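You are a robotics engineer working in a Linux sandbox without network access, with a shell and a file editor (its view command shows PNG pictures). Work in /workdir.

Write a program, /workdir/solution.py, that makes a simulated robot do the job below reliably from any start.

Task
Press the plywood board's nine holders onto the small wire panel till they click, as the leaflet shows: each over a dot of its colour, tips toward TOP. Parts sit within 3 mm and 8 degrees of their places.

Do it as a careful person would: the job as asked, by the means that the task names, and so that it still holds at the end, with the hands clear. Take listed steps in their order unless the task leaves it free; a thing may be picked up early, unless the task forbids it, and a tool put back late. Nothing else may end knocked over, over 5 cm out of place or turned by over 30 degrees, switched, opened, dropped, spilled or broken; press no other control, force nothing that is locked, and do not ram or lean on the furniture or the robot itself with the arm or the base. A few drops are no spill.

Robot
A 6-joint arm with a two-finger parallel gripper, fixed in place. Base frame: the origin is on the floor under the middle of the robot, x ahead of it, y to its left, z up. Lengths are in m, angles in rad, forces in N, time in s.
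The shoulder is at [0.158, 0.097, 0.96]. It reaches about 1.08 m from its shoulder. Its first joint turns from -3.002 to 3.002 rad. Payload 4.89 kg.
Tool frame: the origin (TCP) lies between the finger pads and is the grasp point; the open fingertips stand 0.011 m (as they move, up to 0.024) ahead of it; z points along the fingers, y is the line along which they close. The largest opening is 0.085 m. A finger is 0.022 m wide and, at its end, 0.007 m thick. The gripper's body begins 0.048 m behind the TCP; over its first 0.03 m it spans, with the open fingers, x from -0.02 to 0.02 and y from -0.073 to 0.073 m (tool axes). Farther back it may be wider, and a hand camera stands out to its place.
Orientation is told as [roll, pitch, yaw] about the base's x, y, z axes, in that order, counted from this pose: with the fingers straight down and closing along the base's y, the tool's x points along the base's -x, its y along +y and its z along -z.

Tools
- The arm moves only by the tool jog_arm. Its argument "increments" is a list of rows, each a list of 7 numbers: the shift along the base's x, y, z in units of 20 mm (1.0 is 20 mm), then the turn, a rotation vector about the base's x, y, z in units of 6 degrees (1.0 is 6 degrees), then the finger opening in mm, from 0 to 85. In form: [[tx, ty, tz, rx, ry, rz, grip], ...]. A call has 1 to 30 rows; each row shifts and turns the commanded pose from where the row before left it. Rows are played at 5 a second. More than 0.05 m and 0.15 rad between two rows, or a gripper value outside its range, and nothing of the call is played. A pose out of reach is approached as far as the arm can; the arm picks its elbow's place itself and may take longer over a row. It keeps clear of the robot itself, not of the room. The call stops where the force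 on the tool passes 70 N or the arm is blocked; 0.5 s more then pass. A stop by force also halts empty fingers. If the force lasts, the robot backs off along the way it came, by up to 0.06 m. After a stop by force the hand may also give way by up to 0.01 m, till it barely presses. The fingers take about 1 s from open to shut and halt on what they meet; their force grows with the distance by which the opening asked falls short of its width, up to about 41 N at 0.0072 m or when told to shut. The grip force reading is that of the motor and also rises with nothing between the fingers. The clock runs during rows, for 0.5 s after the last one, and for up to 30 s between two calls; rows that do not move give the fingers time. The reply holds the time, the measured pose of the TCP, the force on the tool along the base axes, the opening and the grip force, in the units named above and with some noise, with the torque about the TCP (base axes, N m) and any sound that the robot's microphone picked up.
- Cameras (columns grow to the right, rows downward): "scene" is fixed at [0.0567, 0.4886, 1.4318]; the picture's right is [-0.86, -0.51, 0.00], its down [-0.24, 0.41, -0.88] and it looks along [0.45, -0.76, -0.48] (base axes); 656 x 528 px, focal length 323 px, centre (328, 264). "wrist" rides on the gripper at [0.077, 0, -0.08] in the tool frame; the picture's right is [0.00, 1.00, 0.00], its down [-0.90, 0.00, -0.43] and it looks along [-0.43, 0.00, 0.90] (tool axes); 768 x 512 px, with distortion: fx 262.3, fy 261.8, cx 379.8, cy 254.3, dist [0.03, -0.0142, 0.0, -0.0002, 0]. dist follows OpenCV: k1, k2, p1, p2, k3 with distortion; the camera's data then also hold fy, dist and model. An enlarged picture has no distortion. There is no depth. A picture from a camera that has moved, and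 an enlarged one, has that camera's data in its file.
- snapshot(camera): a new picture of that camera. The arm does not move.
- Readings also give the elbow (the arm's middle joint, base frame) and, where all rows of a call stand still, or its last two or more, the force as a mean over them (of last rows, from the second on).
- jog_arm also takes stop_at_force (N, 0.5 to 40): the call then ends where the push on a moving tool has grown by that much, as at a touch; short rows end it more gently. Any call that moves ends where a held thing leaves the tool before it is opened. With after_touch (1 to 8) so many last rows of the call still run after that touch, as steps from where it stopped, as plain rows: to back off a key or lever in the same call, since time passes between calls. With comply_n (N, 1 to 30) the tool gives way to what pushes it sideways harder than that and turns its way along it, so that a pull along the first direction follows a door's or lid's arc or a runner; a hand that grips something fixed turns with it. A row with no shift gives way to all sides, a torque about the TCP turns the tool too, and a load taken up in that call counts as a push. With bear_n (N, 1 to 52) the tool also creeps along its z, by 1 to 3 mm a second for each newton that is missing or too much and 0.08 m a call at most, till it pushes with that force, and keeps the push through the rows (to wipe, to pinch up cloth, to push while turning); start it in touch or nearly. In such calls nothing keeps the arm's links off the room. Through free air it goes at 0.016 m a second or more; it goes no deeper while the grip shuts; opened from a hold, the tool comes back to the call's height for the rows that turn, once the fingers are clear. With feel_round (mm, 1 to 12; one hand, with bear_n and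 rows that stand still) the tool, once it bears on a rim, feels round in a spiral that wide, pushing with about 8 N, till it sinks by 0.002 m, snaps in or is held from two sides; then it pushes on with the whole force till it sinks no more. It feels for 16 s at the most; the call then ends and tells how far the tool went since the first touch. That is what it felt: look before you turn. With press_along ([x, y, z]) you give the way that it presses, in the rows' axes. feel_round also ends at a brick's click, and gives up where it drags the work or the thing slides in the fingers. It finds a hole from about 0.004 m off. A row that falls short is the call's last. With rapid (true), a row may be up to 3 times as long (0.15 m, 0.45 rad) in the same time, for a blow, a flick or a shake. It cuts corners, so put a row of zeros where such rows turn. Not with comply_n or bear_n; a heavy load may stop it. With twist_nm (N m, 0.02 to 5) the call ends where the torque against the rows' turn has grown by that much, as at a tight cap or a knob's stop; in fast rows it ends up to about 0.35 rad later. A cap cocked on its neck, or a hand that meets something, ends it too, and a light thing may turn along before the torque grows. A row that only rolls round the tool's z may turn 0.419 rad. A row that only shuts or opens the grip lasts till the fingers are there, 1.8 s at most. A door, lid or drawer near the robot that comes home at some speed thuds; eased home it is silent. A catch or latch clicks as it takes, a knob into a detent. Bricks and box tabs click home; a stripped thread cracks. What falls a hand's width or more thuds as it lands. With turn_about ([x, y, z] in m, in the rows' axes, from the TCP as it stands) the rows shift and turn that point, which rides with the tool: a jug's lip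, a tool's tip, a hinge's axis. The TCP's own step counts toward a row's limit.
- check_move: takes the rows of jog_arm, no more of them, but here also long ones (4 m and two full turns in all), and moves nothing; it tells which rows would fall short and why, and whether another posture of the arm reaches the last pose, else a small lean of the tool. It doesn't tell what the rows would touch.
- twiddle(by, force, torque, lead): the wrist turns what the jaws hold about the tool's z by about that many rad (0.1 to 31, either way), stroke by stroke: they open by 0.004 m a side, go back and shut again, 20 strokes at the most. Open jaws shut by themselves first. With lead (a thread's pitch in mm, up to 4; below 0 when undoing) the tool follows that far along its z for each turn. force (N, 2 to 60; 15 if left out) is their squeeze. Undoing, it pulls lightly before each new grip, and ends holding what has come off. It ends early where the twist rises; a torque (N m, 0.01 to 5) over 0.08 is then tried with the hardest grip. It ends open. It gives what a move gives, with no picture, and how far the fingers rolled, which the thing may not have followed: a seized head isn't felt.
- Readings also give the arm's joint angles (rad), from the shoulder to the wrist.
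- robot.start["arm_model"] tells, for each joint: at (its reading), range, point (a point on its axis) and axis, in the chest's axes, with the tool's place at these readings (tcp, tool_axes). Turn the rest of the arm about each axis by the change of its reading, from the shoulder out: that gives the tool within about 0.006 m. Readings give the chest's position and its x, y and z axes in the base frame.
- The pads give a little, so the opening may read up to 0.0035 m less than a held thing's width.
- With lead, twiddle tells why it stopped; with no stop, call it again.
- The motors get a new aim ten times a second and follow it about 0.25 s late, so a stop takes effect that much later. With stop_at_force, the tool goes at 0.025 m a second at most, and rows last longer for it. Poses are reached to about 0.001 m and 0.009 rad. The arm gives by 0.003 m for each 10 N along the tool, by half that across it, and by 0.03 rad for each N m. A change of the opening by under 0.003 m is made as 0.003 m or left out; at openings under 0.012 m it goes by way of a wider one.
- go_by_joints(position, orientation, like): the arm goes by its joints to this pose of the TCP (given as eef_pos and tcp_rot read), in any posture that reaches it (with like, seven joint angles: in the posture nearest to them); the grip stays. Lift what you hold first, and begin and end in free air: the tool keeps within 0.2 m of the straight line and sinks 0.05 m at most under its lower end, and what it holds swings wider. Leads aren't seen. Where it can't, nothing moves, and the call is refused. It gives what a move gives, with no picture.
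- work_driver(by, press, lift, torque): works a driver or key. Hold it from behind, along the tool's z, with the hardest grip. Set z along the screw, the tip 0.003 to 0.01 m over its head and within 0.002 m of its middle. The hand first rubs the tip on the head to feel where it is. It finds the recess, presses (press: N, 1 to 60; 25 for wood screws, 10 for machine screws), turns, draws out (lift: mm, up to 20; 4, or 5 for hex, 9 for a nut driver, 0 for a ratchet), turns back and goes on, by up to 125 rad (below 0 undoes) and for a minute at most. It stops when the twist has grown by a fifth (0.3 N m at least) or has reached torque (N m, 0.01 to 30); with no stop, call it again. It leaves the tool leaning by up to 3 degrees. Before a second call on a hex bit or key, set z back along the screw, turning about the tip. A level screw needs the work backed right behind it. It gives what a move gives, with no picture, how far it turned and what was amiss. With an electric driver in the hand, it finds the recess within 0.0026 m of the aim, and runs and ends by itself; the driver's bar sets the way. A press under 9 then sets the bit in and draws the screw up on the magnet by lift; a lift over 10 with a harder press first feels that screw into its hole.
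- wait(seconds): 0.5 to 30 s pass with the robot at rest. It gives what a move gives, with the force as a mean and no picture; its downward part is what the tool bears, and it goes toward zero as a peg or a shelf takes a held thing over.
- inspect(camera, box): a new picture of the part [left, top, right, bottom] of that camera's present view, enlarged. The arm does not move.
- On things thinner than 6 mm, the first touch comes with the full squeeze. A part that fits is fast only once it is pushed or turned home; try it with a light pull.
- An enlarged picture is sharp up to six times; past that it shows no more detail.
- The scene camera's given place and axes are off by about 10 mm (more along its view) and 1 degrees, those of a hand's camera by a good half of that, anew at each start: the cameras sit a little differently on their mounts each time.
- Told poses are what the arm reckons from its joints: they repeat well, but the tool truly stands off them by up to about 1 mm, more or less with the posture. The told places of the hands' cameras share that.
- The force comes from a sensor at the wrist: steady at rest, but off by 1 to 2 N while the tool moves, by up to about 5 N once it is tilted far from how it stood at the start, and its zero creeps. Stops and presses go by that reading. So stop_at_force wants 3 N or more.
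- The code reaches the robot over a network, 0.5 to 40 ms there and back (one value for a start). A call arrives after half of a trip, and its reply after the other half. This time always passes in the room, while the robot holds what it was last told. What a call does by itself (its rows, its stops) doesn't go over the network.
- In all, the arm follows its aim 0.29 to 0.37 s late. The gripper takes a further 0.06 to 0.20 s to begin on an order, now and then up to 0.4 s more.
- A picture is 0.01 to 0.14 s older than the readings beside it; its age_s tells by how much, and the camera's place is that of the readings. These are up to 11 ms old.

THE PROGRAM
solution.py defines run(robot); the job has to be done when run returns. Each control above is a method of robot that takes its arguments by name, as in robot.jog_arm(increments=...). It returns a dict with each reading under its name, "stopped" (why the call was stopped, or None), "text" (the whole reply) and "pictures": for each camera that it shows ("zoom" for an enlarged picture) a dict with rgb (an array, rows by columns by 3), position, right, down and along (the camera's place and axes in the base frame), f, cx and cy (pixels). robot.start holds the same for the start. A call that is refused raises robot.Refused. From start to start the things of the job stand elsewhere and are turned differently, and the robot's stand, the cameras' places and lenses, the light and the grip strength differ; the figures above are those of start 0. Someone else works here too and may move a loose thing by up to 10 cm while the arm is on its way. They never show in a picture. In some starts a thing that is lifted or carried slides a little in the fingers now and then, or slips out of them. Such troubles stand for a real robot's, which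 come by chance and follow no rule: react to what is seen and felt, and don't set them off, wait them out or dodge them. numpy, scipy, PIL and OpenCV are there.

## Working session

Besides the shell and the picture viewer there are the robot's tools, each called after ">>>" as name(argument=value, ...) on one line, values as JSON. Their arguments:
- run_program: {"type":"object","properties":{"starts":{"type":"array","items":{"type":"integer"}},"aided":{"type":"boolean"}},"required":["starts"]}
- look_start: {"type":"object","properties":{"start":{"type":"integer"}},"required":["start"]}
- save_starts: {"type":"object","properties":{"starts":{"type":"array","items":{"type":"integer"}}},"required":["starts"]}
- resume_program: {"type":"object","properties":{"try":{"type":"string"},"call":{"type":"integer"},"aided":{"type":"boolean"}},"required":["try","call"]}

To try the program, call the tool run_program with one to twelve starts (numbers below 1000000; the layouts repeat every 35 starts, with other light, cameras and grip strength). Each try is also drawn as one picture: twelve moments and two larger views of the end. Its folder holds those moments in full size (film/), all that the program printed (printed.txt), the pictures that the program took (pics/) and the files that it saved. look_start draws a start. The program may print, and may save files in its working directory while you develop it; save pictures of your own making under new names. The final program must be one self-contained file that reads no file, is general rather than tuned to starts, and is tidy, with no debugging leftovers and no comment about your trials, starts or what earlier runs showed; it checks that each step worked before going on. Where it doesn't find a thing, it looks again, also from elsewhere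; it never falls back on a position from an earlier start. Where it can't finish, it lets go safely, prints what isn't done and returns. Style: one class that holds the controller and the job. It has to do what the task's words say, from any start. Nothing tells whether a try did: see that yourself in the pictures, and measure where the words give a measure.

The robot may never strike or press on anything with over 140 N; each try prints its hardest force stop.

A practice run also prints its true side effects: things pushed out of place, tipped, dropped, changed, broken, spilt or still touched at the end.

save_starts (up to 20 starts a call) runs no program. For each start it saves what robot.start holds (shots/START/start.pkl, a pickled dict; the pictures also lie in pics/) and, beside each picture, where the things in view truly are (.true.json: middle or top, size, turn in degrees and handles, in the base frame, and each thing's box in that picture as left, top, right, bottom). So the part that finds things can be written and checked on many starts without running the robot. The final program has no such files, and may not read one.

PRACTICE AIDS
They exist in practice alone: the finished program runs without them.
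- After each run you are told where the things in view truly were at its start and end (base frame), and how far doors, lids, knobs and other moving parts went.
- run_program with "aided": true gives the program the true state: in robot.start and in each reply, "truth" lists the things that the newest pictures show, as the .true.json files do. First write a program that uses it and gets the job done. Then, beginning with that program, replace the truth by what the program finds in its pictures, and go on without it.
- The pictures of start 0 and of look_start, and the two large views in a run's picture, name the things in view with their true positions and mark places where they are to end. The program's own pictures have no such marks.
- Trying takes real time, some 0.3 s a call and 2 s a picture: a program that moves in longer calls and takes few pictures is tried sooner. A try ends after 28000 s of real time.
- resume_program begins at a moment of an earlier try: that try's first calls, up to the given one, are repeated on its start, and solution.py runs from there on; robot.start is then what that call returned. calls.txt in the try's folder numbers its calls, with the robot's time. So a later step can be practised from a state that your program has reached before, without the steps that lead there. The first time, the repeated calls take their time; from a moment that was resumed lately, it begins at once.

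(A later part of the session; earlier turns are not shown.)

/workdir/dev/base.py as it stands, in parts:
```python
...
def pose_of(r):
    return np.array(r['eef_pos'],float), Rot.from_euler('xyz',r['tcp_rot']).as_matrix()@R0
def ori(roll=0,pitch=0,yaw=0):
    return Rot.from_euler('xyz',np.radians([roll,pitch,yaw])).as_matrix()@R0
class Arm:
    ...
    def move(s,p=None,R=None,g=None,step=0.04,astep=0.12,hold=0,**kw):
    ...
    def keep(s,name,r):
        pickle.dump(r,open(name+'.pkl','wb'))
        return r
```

>>> run_program(starts=[0], aided=true)

```text
start 0: the program ran to its end; ended at 18 s after 14 calls; force stops 0; side effects: none; picture: runs/003_start0/film.png
truly, at the start (base frame, m): caliper sleeve middle [0.725, 0.212, 0.878], turned -104.0 degrees; pliers fork middle [0.638, -0.12, 0.872], turned 10.0 degrees; long clip hook middle [0.82, 0.208, 0.877], turned -120.0 degrees; long clip hook middle [0.688, -0.316, 0.873], turned -25.0 degrees; pen loop middle [0.76, -0.215, 0.878], turned 79.0 degrees; pen loop middle [0.867, 0.192, 0.869], turned 169.0 degrees; short clip hook middle [0.867, 0.157, 0.869], turned 91.0 degrees; short clip hook middle [0.867, -0.214, 0.869], turned 85.0 degrees; short clip hook middle [0.715, -0.282, 0.878], turned 116.0 degrees; small wire panel middle [0.751, -0.02, 0.879], turned -90.0 degrees
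truly, at the end (base frame, m): caliper sleeve middle [0.725, 0.212, 0.878], turned -104.0 degrees; pliers fork middle [0.638, -0.12, 0.872], turned 10.0 degrees; long clip hook middle [0.82, 0.208, 0.877], turned -120.0 degrees; long clip hook middle [0.688, -0.316, 0.873], turned -25.0 degrees; pen loop middle [0.76, -0.215, 0.878], turned 79.0 degrees; short clip hook middle [0.867, -0.214, 0.869], turned 85.0 degrees; short clip hook middle [0.715, -0.282, 0.878], turned 116.0 degrees; tool panel leaflet middle [0.805, -0.57, 0.993], turned -110.0 degrees; small wire panel middle [0.751, -0.02, 0.879], turned -90.0 degrees; bench scale tare button middle [0.929, -0.255, 0.879], slid to -0.0 (shut 0.0, open 0.002); tool panel project board middle [0.755, -0.02, 0.876], turned -90.0 degrees; filament scrap middle [0.933, -0.328, 0.861], turned -60.0 degrees
truly, parts that move: bench scale tare button slides from 0 (shut) to 2 (open) mm: -0 at the start, -0 to -0 on the way, -0 at the end
dict_keys(['stopped', 'text', 'clock', 'eef_pos', 'tcp_rot', 'wrist_force', 'torque', 'finger_gap', 'finger_force', 'joint angles', 'elbow', 'chest position', 'chest axes', 'truth', 'pictures', 'arm_model'])
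clock: 3.2
eef_pos: [0.7001, -0.0202, 1.1499]
tcp_rot: [0.002, 0.264, 0.002]
wrist_force: [0.3, -0.1, -0.5]
torque: [0.04, 0.07, -0.01]
finger_gap: 0.0853
finger_force: 0.0
joint angles: [-0.222, 0.517, 0.0, 0.85, 1.11, 1.627, -0.215]
elbow: [0.2661, -0.0388, 1.3302]
joints allow a turn about the tool's z of: [3.142, -2.793]
chest position: [0.0, -0.0001, 0.96]
chest axes: [[1.0, 0.0, 0.0], [0.0, 1.0, 0.0], [0.0, 0.0, 1.0]]
dict_keys(['stopped', 'text', 'clock', 'eef_pos', 'tcp_rot', 'wrist_force', 'torque', 'finger_gap', 'finger_force', 'joint angles', 'elbow', "joints allow a turn about the tool's z of", 'chest position', 'chest axes', 'truth', 'pictures']) dict_keys([])
2.56 times; it has an f, cx and cy of its own
{'position': array([ 0.6467, -0.0202,  1.248 ]), 'right': array([-5.e-04,  1.e+00,  2.e-03]), 'down': array([9.836e-01, 1.000e-04, 1.803e-01]), 'along': array([ 0.1803,  0.0021, -0.9836]), 'f': 672.7, 'cx': 383.3, 'cy': 266.9, 'age_s': 0.04, 'rgb': (512, 768, 3)}
{'position': array([0.0567, 0.4886, 1.4318]), 'right': array([-0.862 , -0.5069,  0.    ]), 'down': array([-0.242 ,  0.4115, -0.8787]), 'along': array([ 0.4454, -0.7574, -0.4774]), 'f': 1706.7, 'cx': 502.2, 'cy': 522.7, 'age_s': 0.043, 'rgb': (528, 656, 3)}
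```

```bash
cd /workdir; ls -R runs/003_start0; cat runs/003_start0/calls.txt
```

```text
runs/003_start0:
calls.txt
film
film.png
leaf.pkl
low.pkl
low2.pkl
low3.pkl
lowz.pkl
over.pkl
overz.pkl
pics
printed.txt
solution.py

runs/003_start0/film:
00_0s.png
01_0s.png
02_5s.png
03_5s.png
04_5s.png
05_11s.png
06_11s.png
07_17s.png
08_17s.png
09_17s.png
10_18s.png
11_18s.png

runs/003_start0/pics:
000_scene.json
000_scene.png
000_wrist.json
000_wrist.png
002_wrist.json
002_wrist.png
003_zoom.json
003_zoom.png
005_wrist.json
005_wrist.png
006_zoom.json
006_zoom.png
009_wrist.json
009_wrist.png
012_wrist.json
012_wrist.png
016_wrist.json
016_wrist.png
017_zoom.json
017_zoom.png
1 3.2 s jog_arm
2 3.2 s snapshot
3 3.3 s inspect
4 5.0 s jog_arm
5 5.0 s snapshot
6 5.0 s inspect
7 7.7 s jog_arm
8 7.7 s snapshot
9 11.5 s jog_arm
10 11.5 s snapshot
11 14.8 s jog_arm
12 17.4 s jog_arm
13 17.5 s snapshot
14 17.5 s inspect
```

View /workdir/runs/003_start0/film.png

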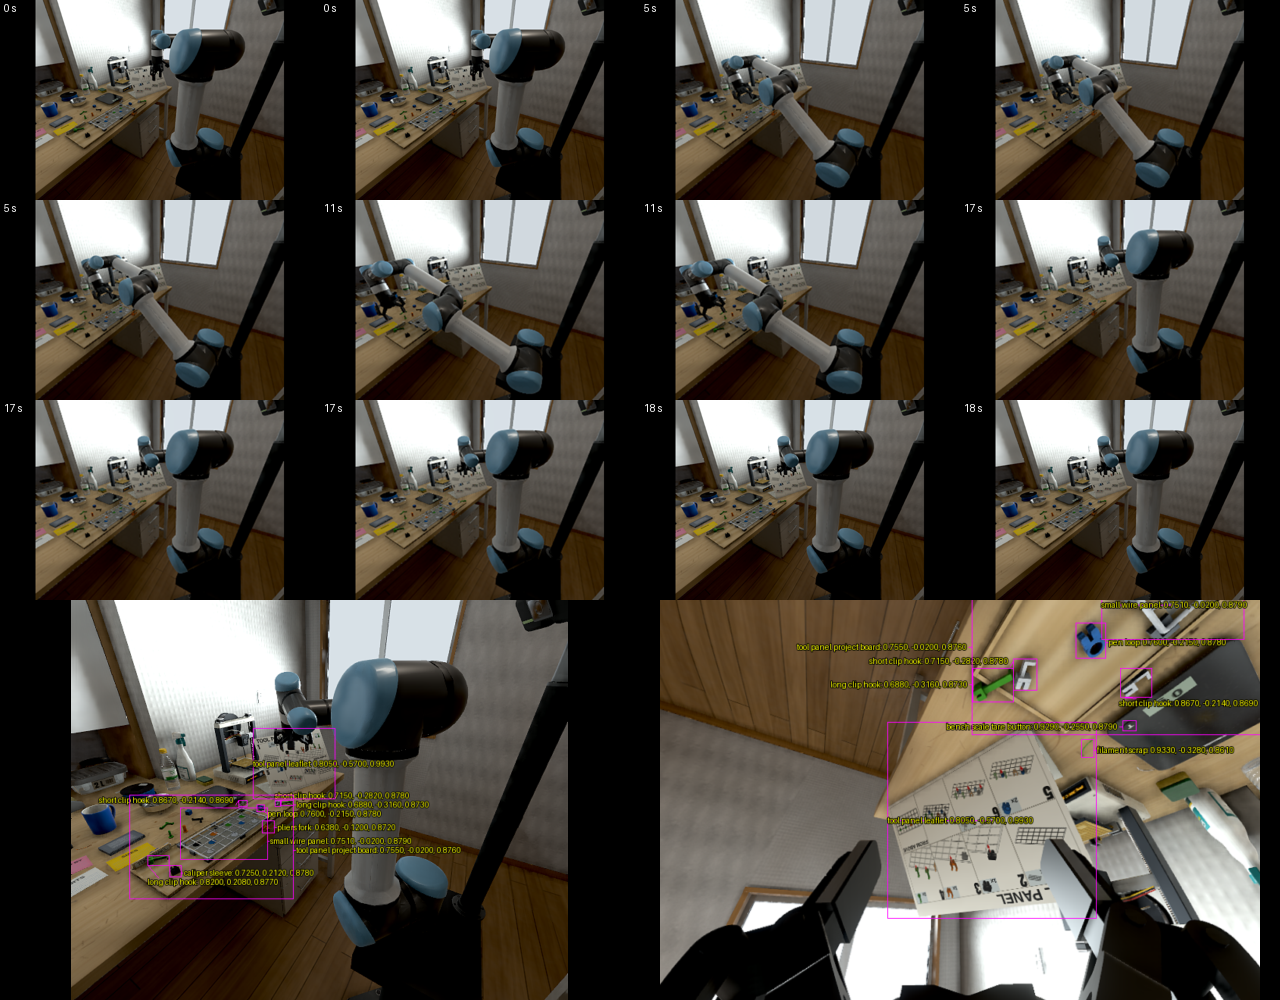

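View /workdir/runs/003_start0/pics/002_wrist.png

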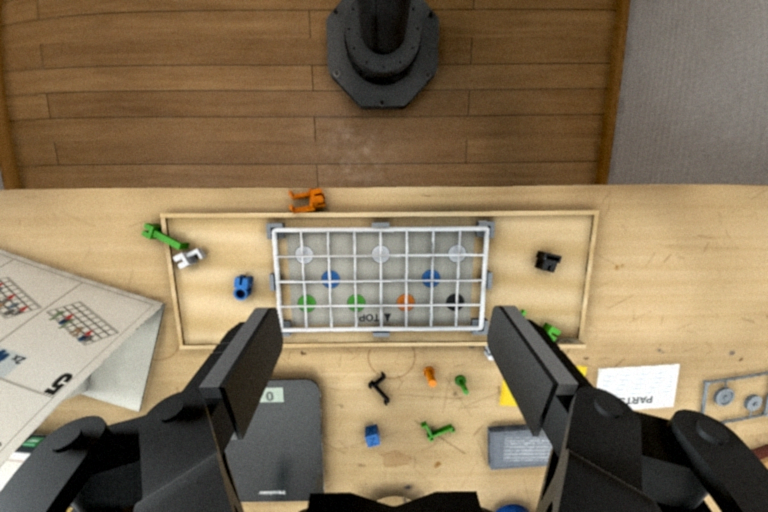

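View /workdir/runs/003_start0/pics/005_wrist.png

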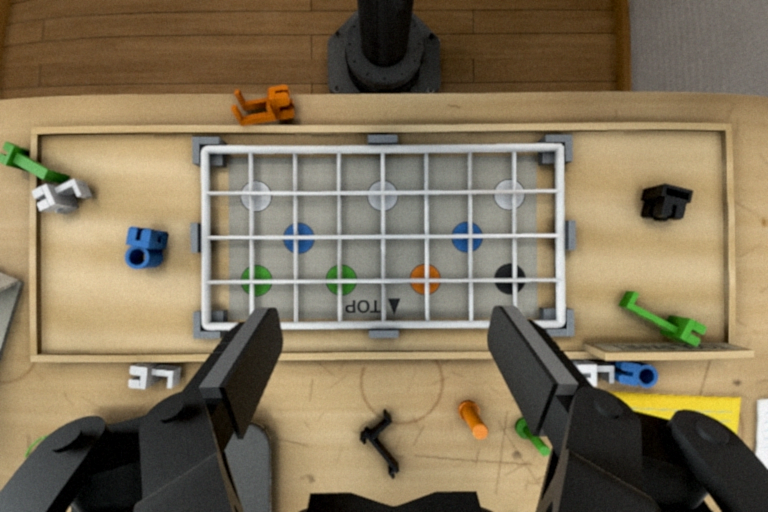

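View /workdir/runs/003_start0/pics/006_zoom.png

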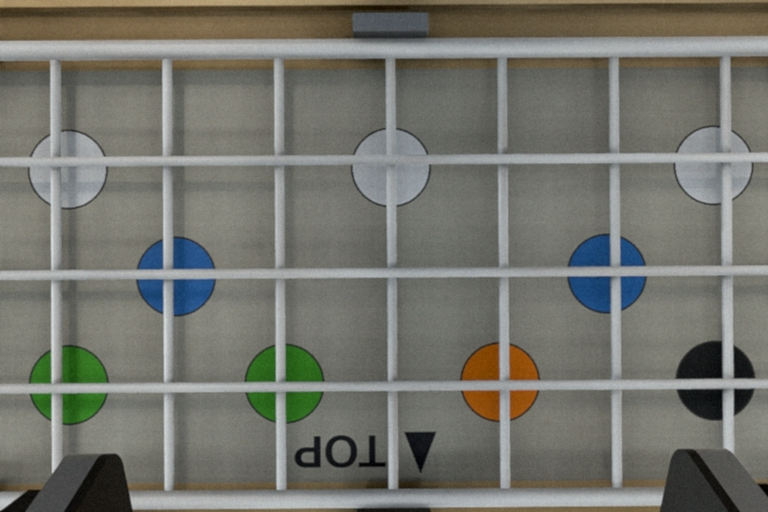

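View /workdir/runs/003_start0/pics/009_wrist.png

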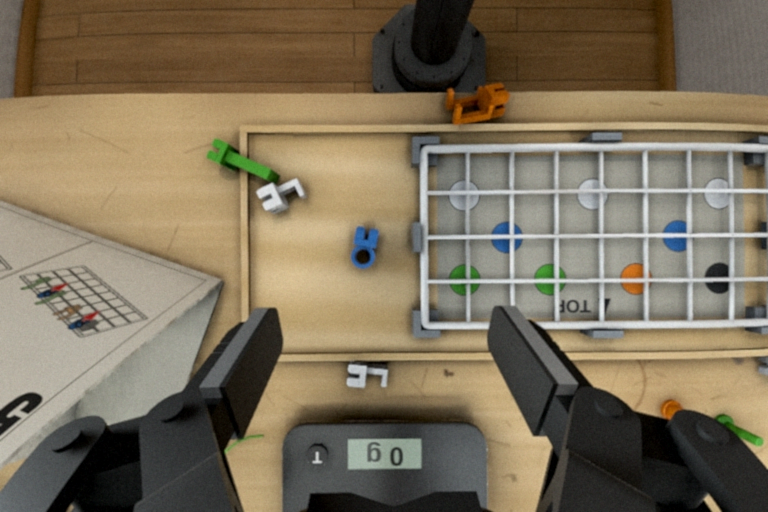

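View /workdir/runs/003_start0/pics/012_wrist.png

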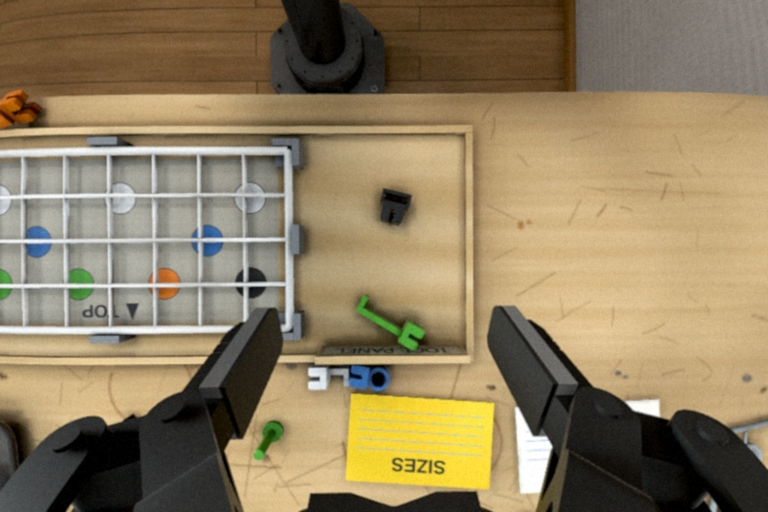

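```bash
cd /workdir; cat >> dev/base.py <<'EOF'
CAMP=np.array([0.077,0,-0.08]); CAMA=np.array([-0.43,0,0.9026]); CAMA/=np.linalg.norm(CAMA)
CAMR=np.array([[0,1,0],np.cross(CAMA,[0,1,0]),CAMA]).T
def look_pose(target,dist,az,el):
    """camera looks at target; az: heading of view (deg); el: degrees below the horizon"""
    az,el=np.radians([az,el])
    h=np.array([np.cos(az),np.sin(az),0])
    al=h*np.cos(el)-np.array([0,0,np.sin(el)])
    rt=np.cross([0,0,1],h)
    C=np.array([rt,np.cross(al,rt),al]).T
    R=C@CAMR.T
    return np.array(target)-al*dist-R@CAMP,R
def proj(pic,P):
    q=np.atleast_2d(P)-pic['position']
    z=q@pic['along']; x=q@pic['right']/z; y=q@pic['down']/z
    if 'dist' in pic:
        k1,k2,p1,p2,k3=pic['dist']; r2=x*x+y*y; s=1+k1*r2+k2*r2*r2+k3*r2**3
        x,y=x*s+2*p1*x*y+p2*(r2+2*x*x),y*s+p1*(r2+2*y*y)+2*p2*x*y
    return np.stack([pic['cx']+pic['f']*x,pic['cy']+pic.get('fy',pic['f'])*y],-1)
def wristcam(r):
    p,R=pose_of(r); C=R@CAMR
    return dict(position=p+R@CAMP,right=C[:,0],down=C[:,1],along=C[:,2],f=262.3,fy=261.8,cx=379.8,cy=254.3,dist=[0.03,-0.0142,0,-0.0002,0])
def zoom_at(robot,r,P,w=128):
    u,v=proj(wristcam(r),P)[0]; h=w*2/3
    u=np.clip(u,w/2,768-w/2); v=np.clip(v,h/2,512-h/2)
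    return robot.inspect(camera='wrist',box=[int(u-w/2),int(v-h/2),int(u+w/2),int(v+h/2)])
EOF
cat dev/base.py > solution.py; cat >> solution.py <<'EOF'
def run(robot):
    a=Arm(robot)
    L=[0.805,-0.57,0.993]
    r=a.move([0.6,-0.2,1.2],ori(0,0,0))
    r=a.move(*look_pose(L,0.42,-55,30))
    print(r['text'])
    a.keep('leaf',robot.snapshot(camera='wrist'))
    for dy in (-1,0,1):
      for dz in (-1,1):
        a.keep(f'leaf{dy}{dz}',zoom_at(robot,r,np.array(L)+dy*0.11*np.array([-0.34,-0.94,0])+dz*0.06*np.array([0.3,-0.1,0.94]),w=128))
    r=a.move([0.7,-0.2,1.1],ori(0,0,0))
    T={'pen':[0.76,-0.215,0.878],'short':[0.867,-0.214,0.869],'fork':[0.638,-0.12,0.872],'cal':[0.725,0.212,0.878],'long':[0.82,0.208,0.877]}
    for n,P in T.items():
        for az,el in [(0,90),(0,50),(90,50),(-90,50)]:
            p,R=look_pose(P,0.17,az,el)
            a.move([p[0],p[1],1.0],R)
            r=a.move(p,R)
            a.keep(f'{n}_{az}_{el}',zoom_at(robot,r,P,w=128))
            a.move([p[0],p[1],1.0],R)
        a.move([p[0],p[1],1.0],ori())
EOF
```

```text
(no output)
```

>>> run_program(starts=[0], aided=true)

```text
start 0: the program ran to its end; ended at 136 s after 95 calls; force stops 0; side effects: none; picture: runs/004_start0/film.png
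truly, at the start (base frame, m): caliper sleeve middle [0.725, 0.212, 0.878], turned -104.0 degrees; pliers fork middle [0.638, -0.12, 0.872], turned 10.0 degrees; long clip hook middle [0.82, 0.208, 0.877], turned -120.0 degrees; long clip hook middle [0.688, -0.316, 0.873], turned -25.0 degrees; pen loop middle [0.76, -0.215, 0.878], turned 79.0 degrees; pen loop middle [0.867, 0.192, 0.869], turned 169.0 degrees; short clip hook middle [0.867, 0.157, 0.869], turned 91.0 degrees; short clip hook middle [0.867, -0.214, 0.869], turned 85.0 degrees; short clip hook middle [0.715, -0.282, 0.878], turned 116.0 degrees; small wire panel middle [0.751, -0.02, 0.879], turned -90.0 degrees
truly, at the end (base frame, m): caliper sleeve middle [0.725, 0.212, 0.878], turned -104.0 degrees; pliers fork middle [0.638, -0.12, 0.872], turned 10.0 degrees; long clip hook middle [0.82, 0.208, 0.877], turned -120.0 degrees; long clip hook middle [0.688, -0.316, 0.873], turned -25.0 degrees; pen loop middle [0.76, -0.215, 0.878], turned 79.0 degrees; pen loop middle [0.867, 0.192, 0.869], turned 169.0 degrees; short clip hook middle [0.867, 0.157, 0.869], turned 91.0 degrees; short clip hook middle [0.867, -0.214, 0.869], turned 85.0 degrees; short clip hook middle [0.715, -0.282, 0.878], turned 116.0 degrees; index card middle [0.93, 0.235, 0.861], turned -94.0 degrees; printed peg middle [0.92, 0.105, 0.875], turned -90.0 degrees; thick printed peg middle [0.905, 0.055, 0.875], turned -90.0 degrees; index card middle [0.935, 0.385, 0.861], turned -87.0 degrees; small wire panel middle [0.751, -0.02, 0.879], turned -90.0 degrees; tool panel project board middle [0.755, -0.02, 0.876], turned -90.0 degrees; printed base plate middle [1.035, 0.215, 0.866], turned -86.0 degrees
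truly, parts that move: bench scale tare button slides from 0 (shut) to 2 (open) mm: -0 at the start, -0 to -0 on the way, -0 at the end
clock: 4.3
eef_pos: [0.6594, -0.361, 1.1815]
tcp_rot: [0.001, -0.6, -0.96]
wrist_force: [0.0, 2.2, -1.7]
torque: [-0.38, -0.07, -0.08]
finger_gap: 0.0853
finger_force: 0.0
joint angles: [-0.681, 0.211, 0.0, 1.487, 2.281, 1.726, 0.232]
elbow: [0.1341, -0.0509, 1.376]
joints allow a turn about the tool's z of: [2.793, -3.142]
chest position: [0.0, -0.0001, 0.96]
chest axes: [[1.0, 0.0, 0.0], [0.0, 1.0, 0.0], [0.0, 0.0, 1.0]]
```

```bash
cd /workdir; cat > dev/mont.py <<'EOF'
import cv2,numpy as np,pickle
def pic(path):
    r=pickle.load(open(path,'rb')); return list(r['pictures'].values())[0]
def mont(ims,cols,out,scale=1.0):
    ims=[cv2.resize(i,None,fx=scale,fy=scale,interpolation=cv2.INTER_AREA) if scale!=1 else i for i in ims]
    h=max(i.shape[0] for i in ims); w=max(i.shape[1] for i in ims)
    rows=(len(ims)+cols-1)//cols
    M=np.zeros((rows*h,cols*w,3),np.uint8)
    for k,i in enumerate(ims): M[k//cols*h:k//cols*h+i.shape[0],k%cols*w:k%cols*w+i.shape[1]]=i
    cv2.imwrite(out,M[...,::-1])
EOF
mkdir -p v; python3 -c "
import sys; sys.path.insert(0,'dev')
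from mont import *
d='runs/004_start0/'
mont([pic(d+f'leaf{dy}{dz}.pkl')['rgb'][::-1,::-1] for dz in (1,-1) for dy in (-1,0,1)],3,'v/leaf.png',0.85)
mont([pic(d+'leaf.pkl')['rgb'][::-1,::-1]],1,'v/leaf0.png',1)
for n in ['pen','short','fork','cal','long']:
    mont([pic(d+f'{n}_{az}_{el}.pkl')['rgb'] for az,el in [(0,90),(0,50),(90,50),(-90,50)]],2,f'v/{n}.png')
"
```

```text
(no output)
```

View /workdir/v/leaf.png

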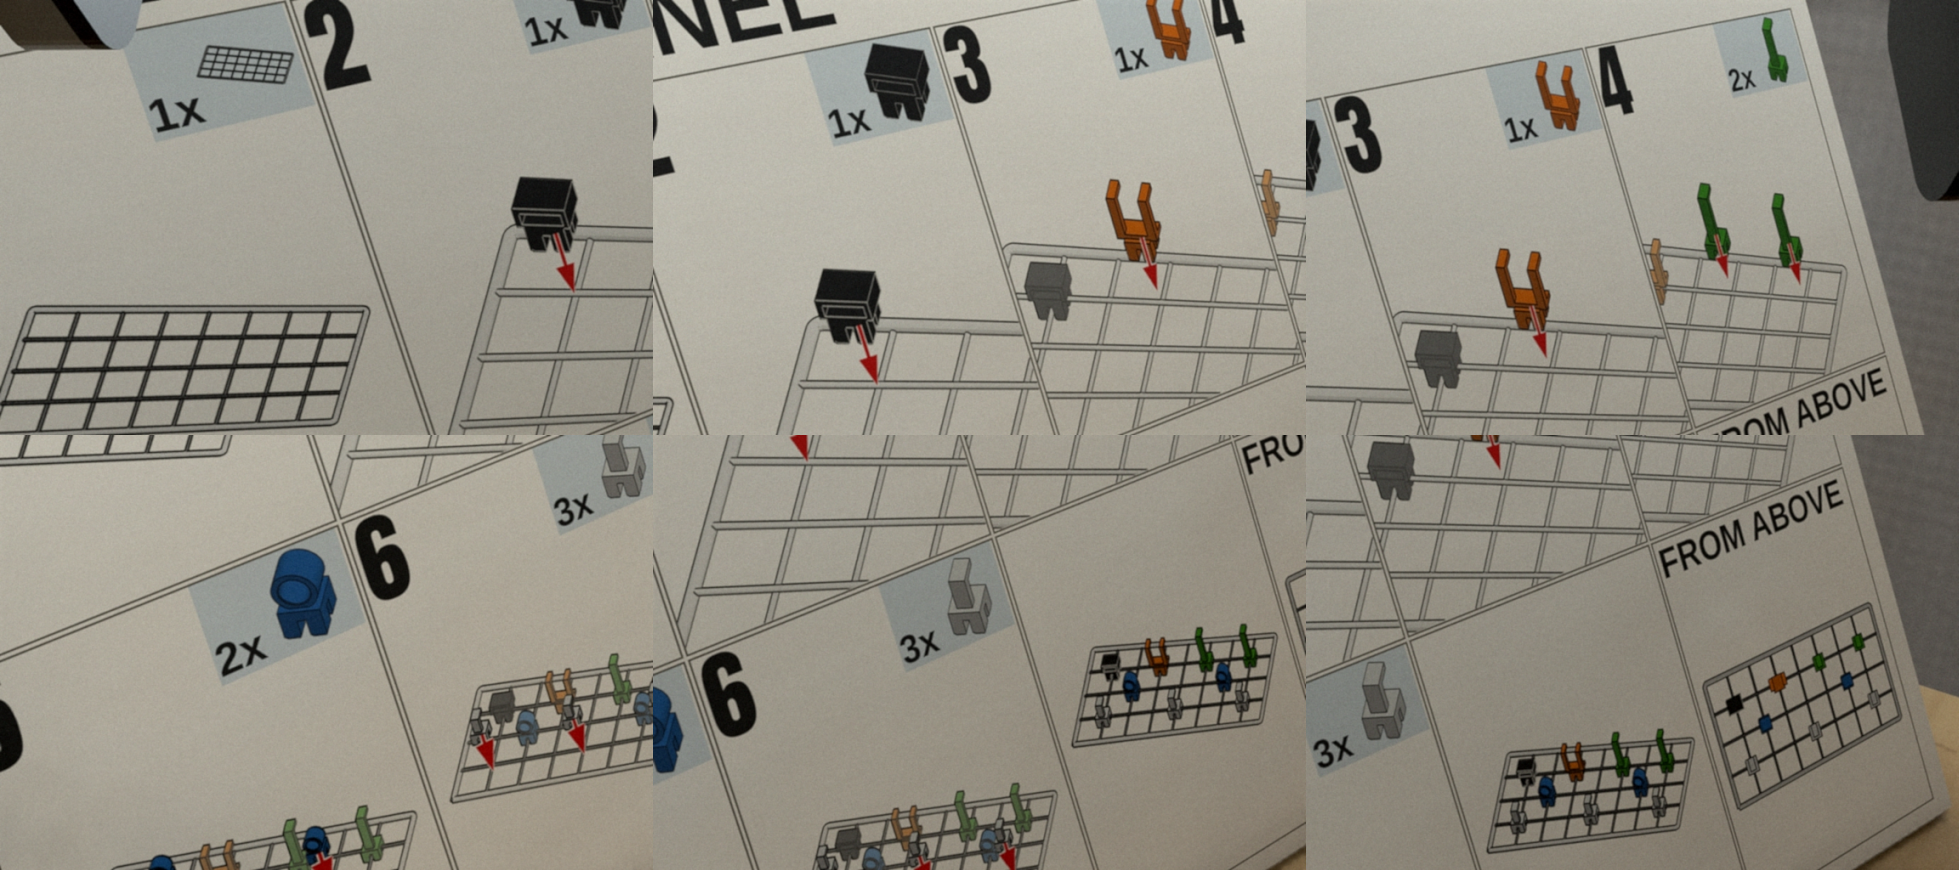

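View /workdir/v/short.png

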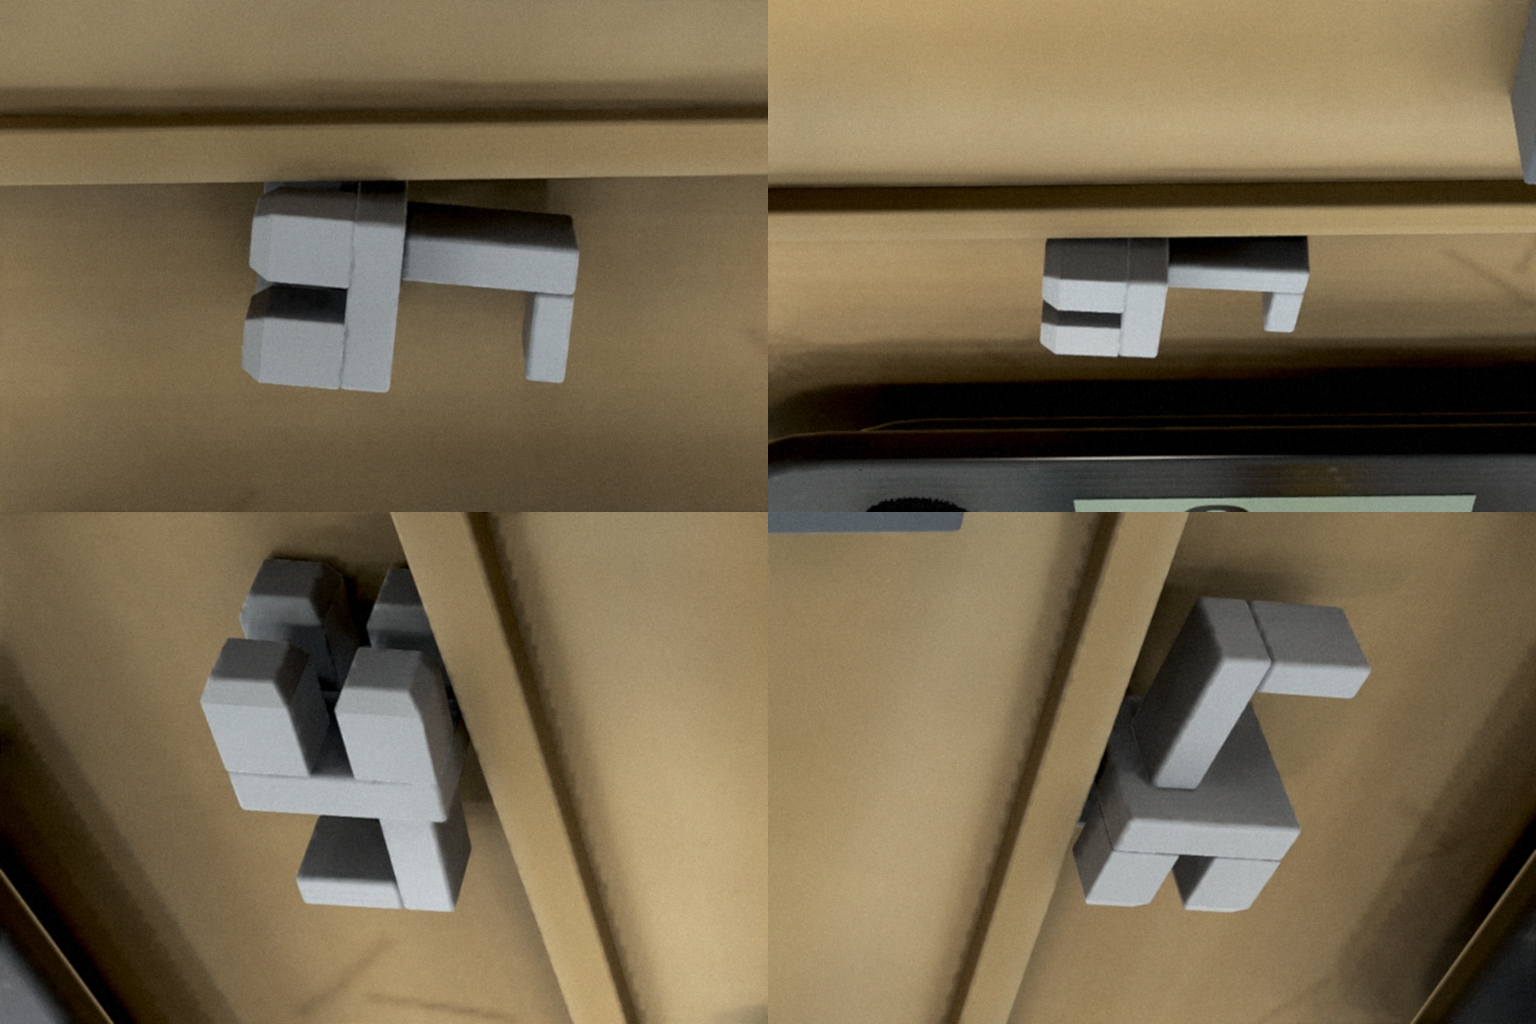

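View /workdir/v/pen.png

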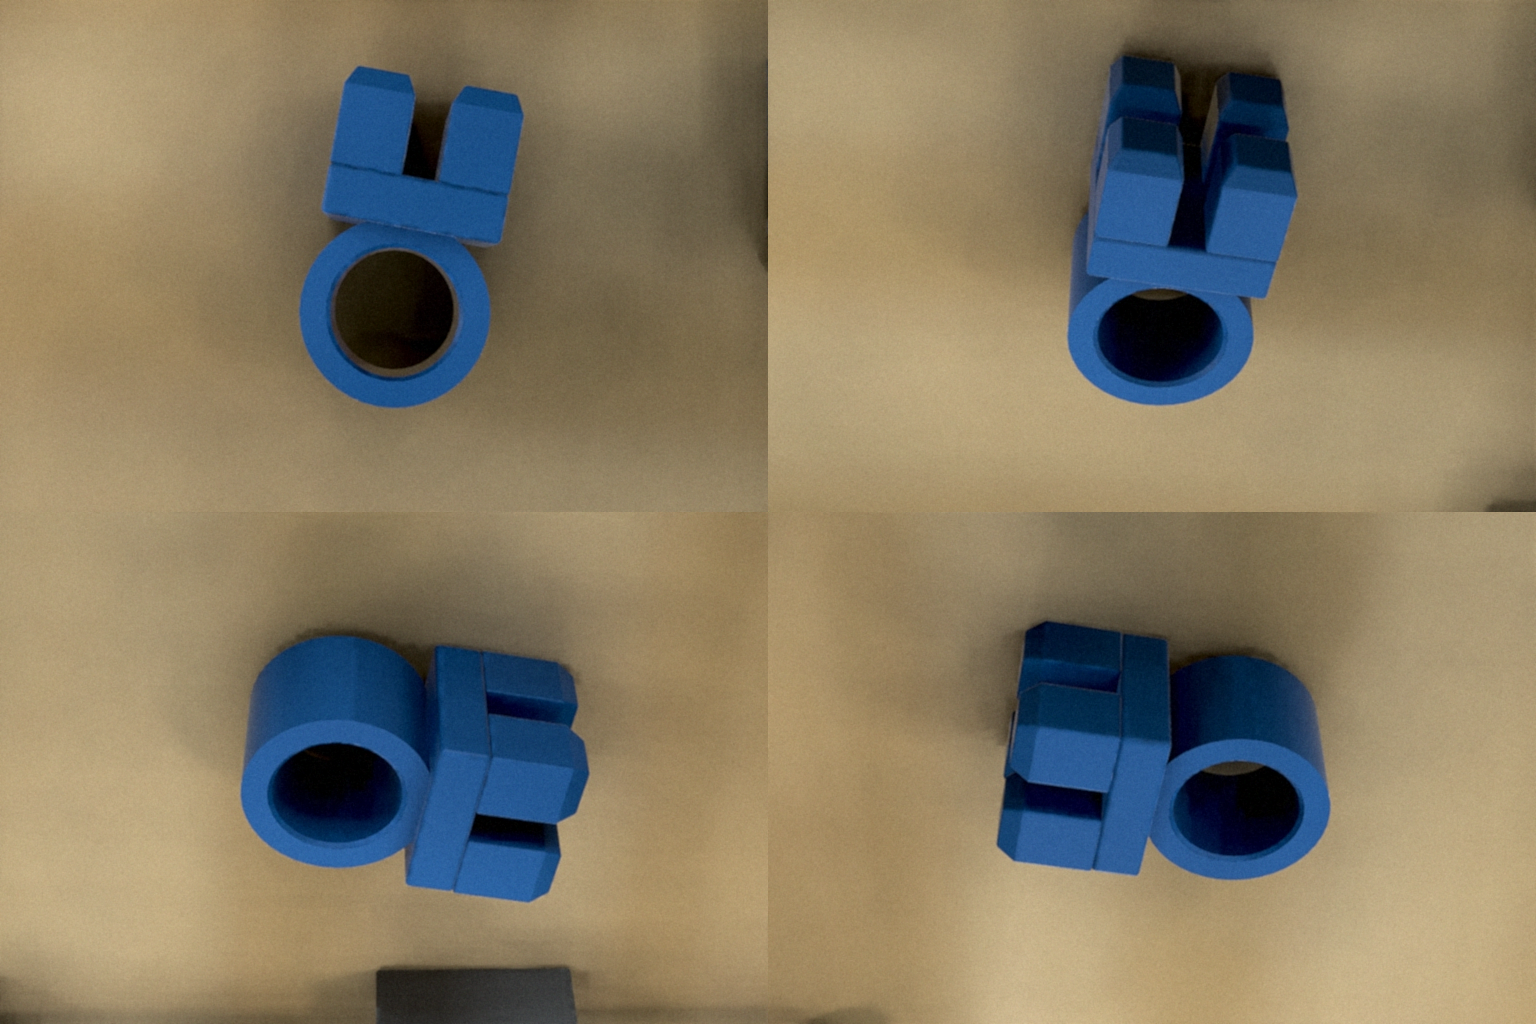

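View /workdir/v/fork.png

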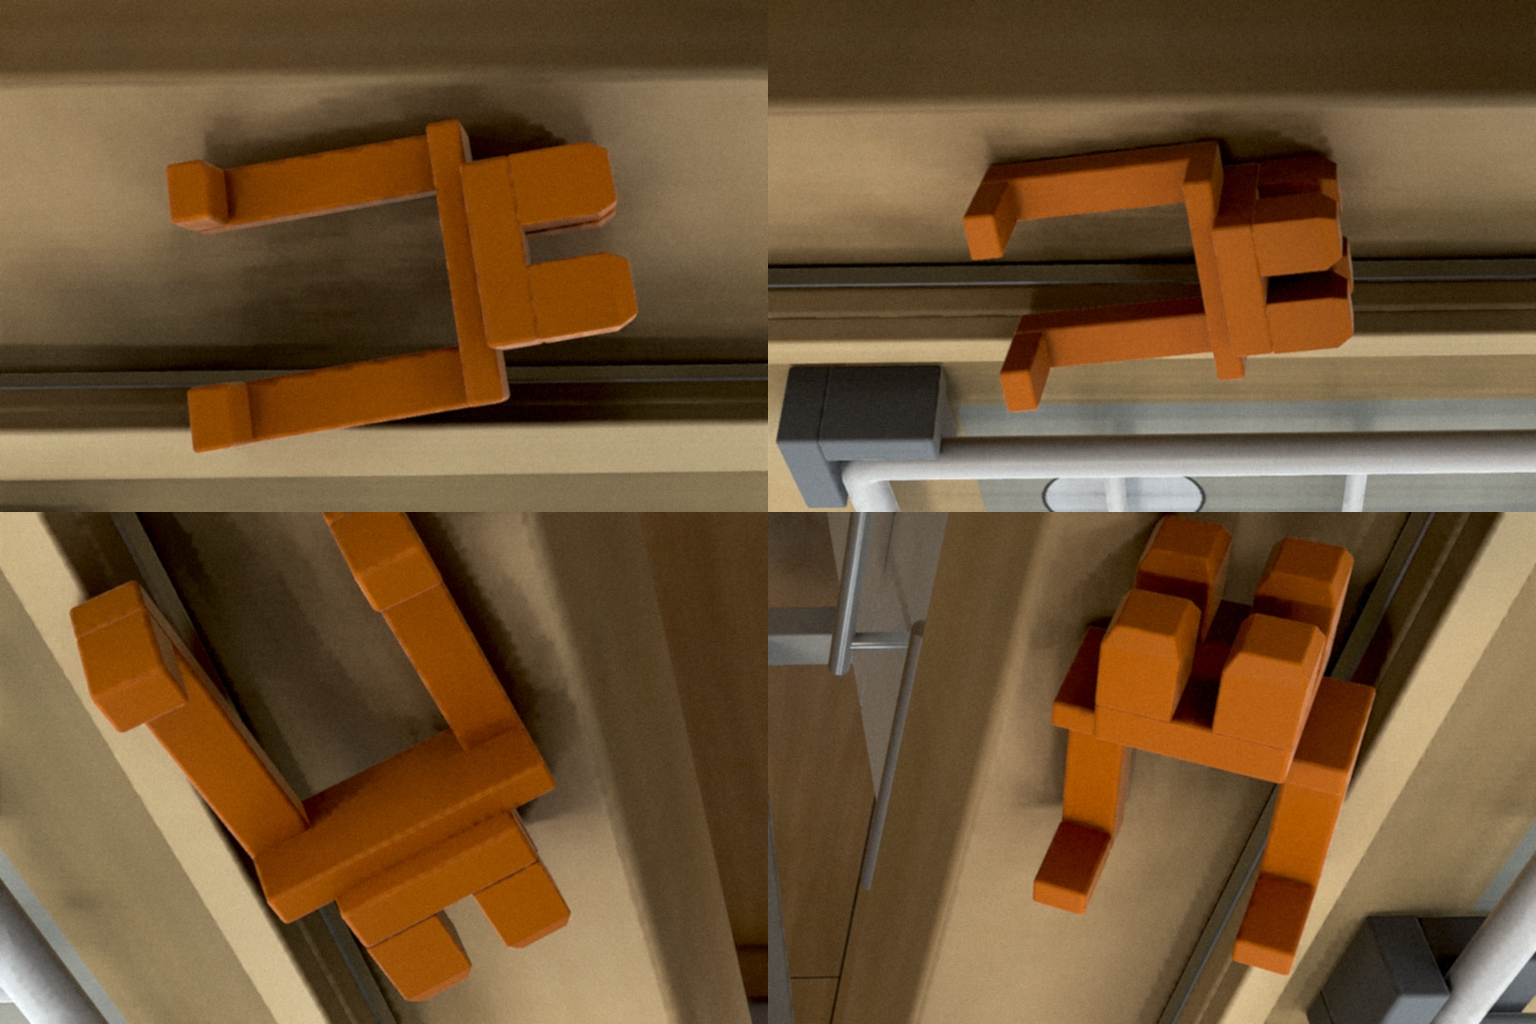

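View /workdir/v/cal.png

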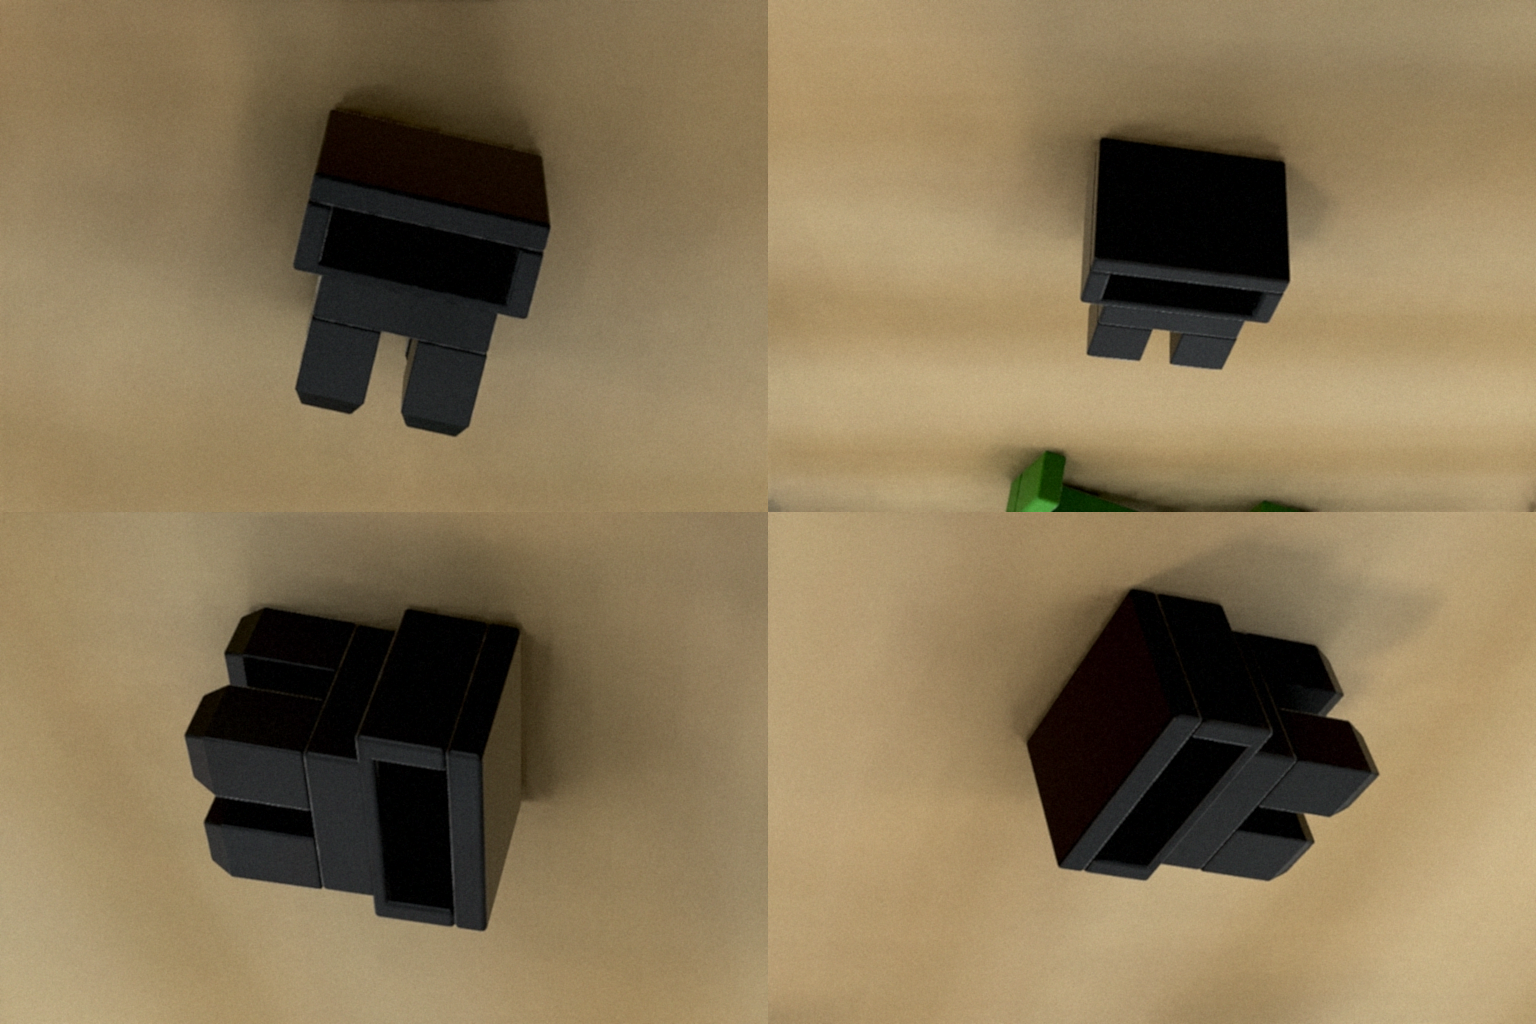

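View /workdir/v/long.png

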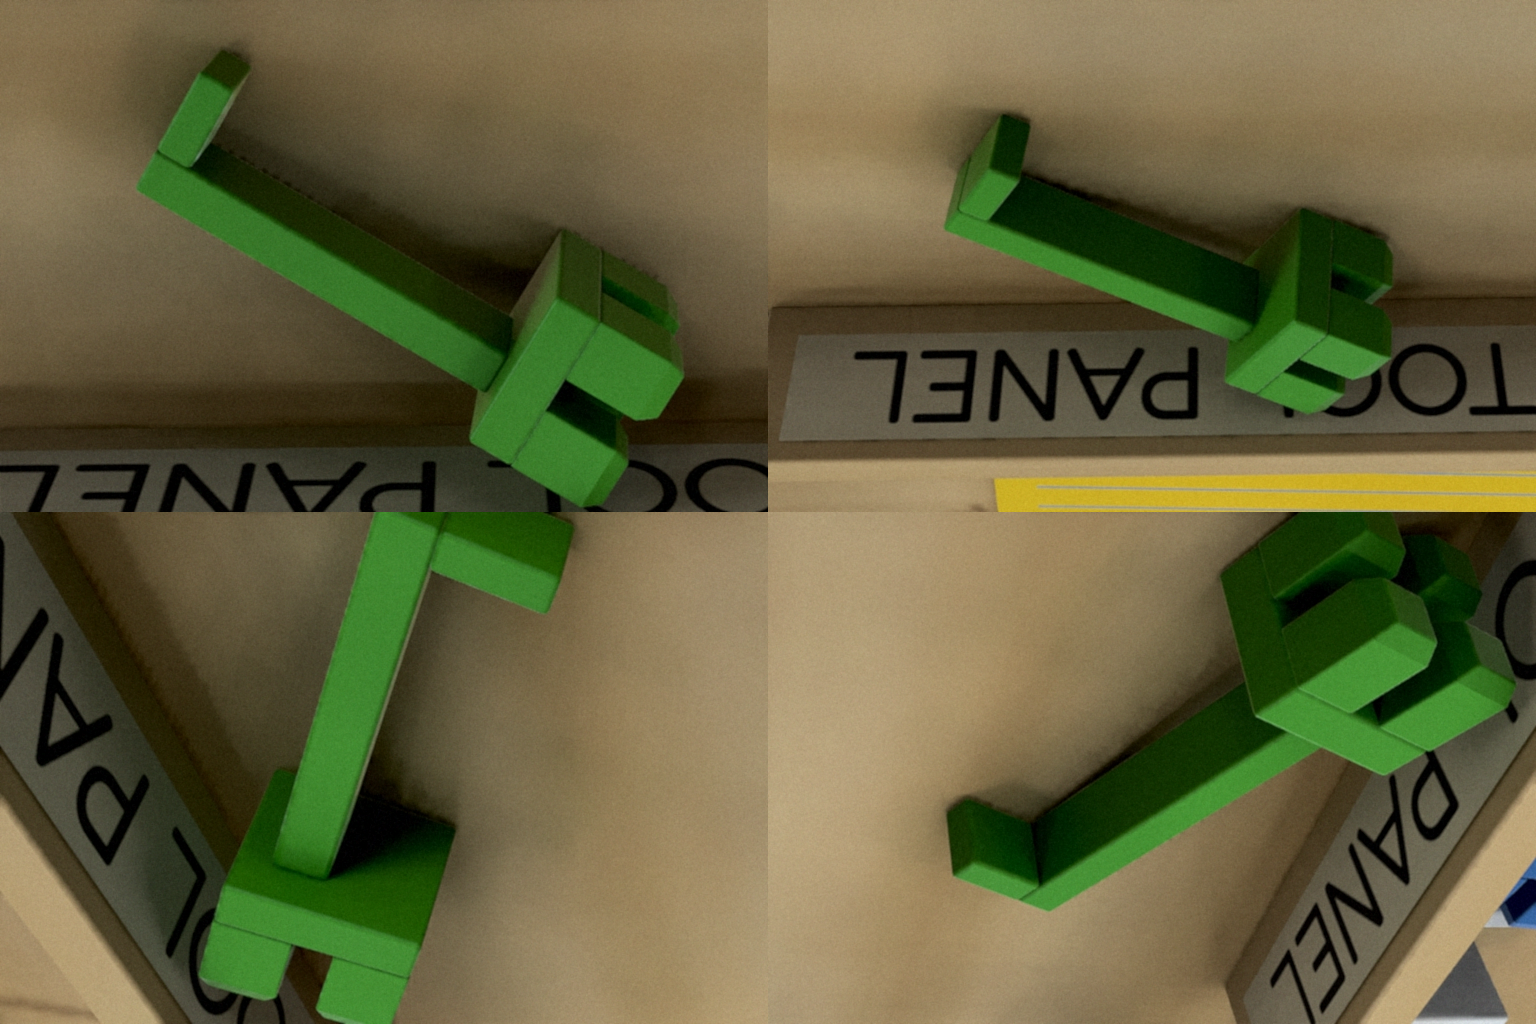

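```bash
cd /workdir
cat dev/base.py > solution.py; cat >> solution.py <<'EOF'
def run(robot):
    a=Arm(robot)
    az=np.degrees(np.arctan2(a.p[1],a.p[0]-0.06))
    a.move([a.p[0],a.p[1],1.3])
    a.move(R=ori(0,0,az))
    r=a.keep('find',robot.snapshot(camera='wrist'))
    def get(r,n):
        t=r['truth']; t=t['things'] if isinstance(t,dict) else t
        return [q for q in t if q['name']==n]
    t=get(r,'small wire panel') or get(r,'tool panel project board')
    if not t:
        c=np.mean([q['centre'] for n in ('pen loop','short clip hook','long clip hook','caliper sleeve') for q in get(r,n)],0)
        az=np.degrees(np.arctan2(c[1],c[0]-0.06))
        a.move(*look_pose(c,0.45,az,75))
        r=robot.snapshot(camera='wrist'); t=get(r,'small wire panel')
    c=np.array(t[0]['centre']); yaw=t[0]['yaw']+90
    print(c,yaw)
    B=Rot.from_euler('z',yaw,degrees=True).as_matrix()
    for k,(dy,daz,el,d) in enumerate([(0,0,80,0.38),(0.22,0,80,0.34),(-0.22,0,80,0.34)]):
        r=a.move(*look_pose(c+B@[0.07,dy,0],d,yaw+daz,el))
        a.keep(f'over{k}',robot.snapshot(camera='wrist'))
    for k,(daz,el,d) in enumerate([(0,85,0.25),(50,62,0.25),(-50,62,0.25),(0,55,0.25)]):
        r=a.move(*look_pose(c+B@[0.02,0,0],d,yaw+daz,el))
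        a.keep(f'cal{k}',zoom_at(robot,r,c,w=384)); a.keep(f'cal{k}_r',r)
EOF
```

```text
(no output)
```

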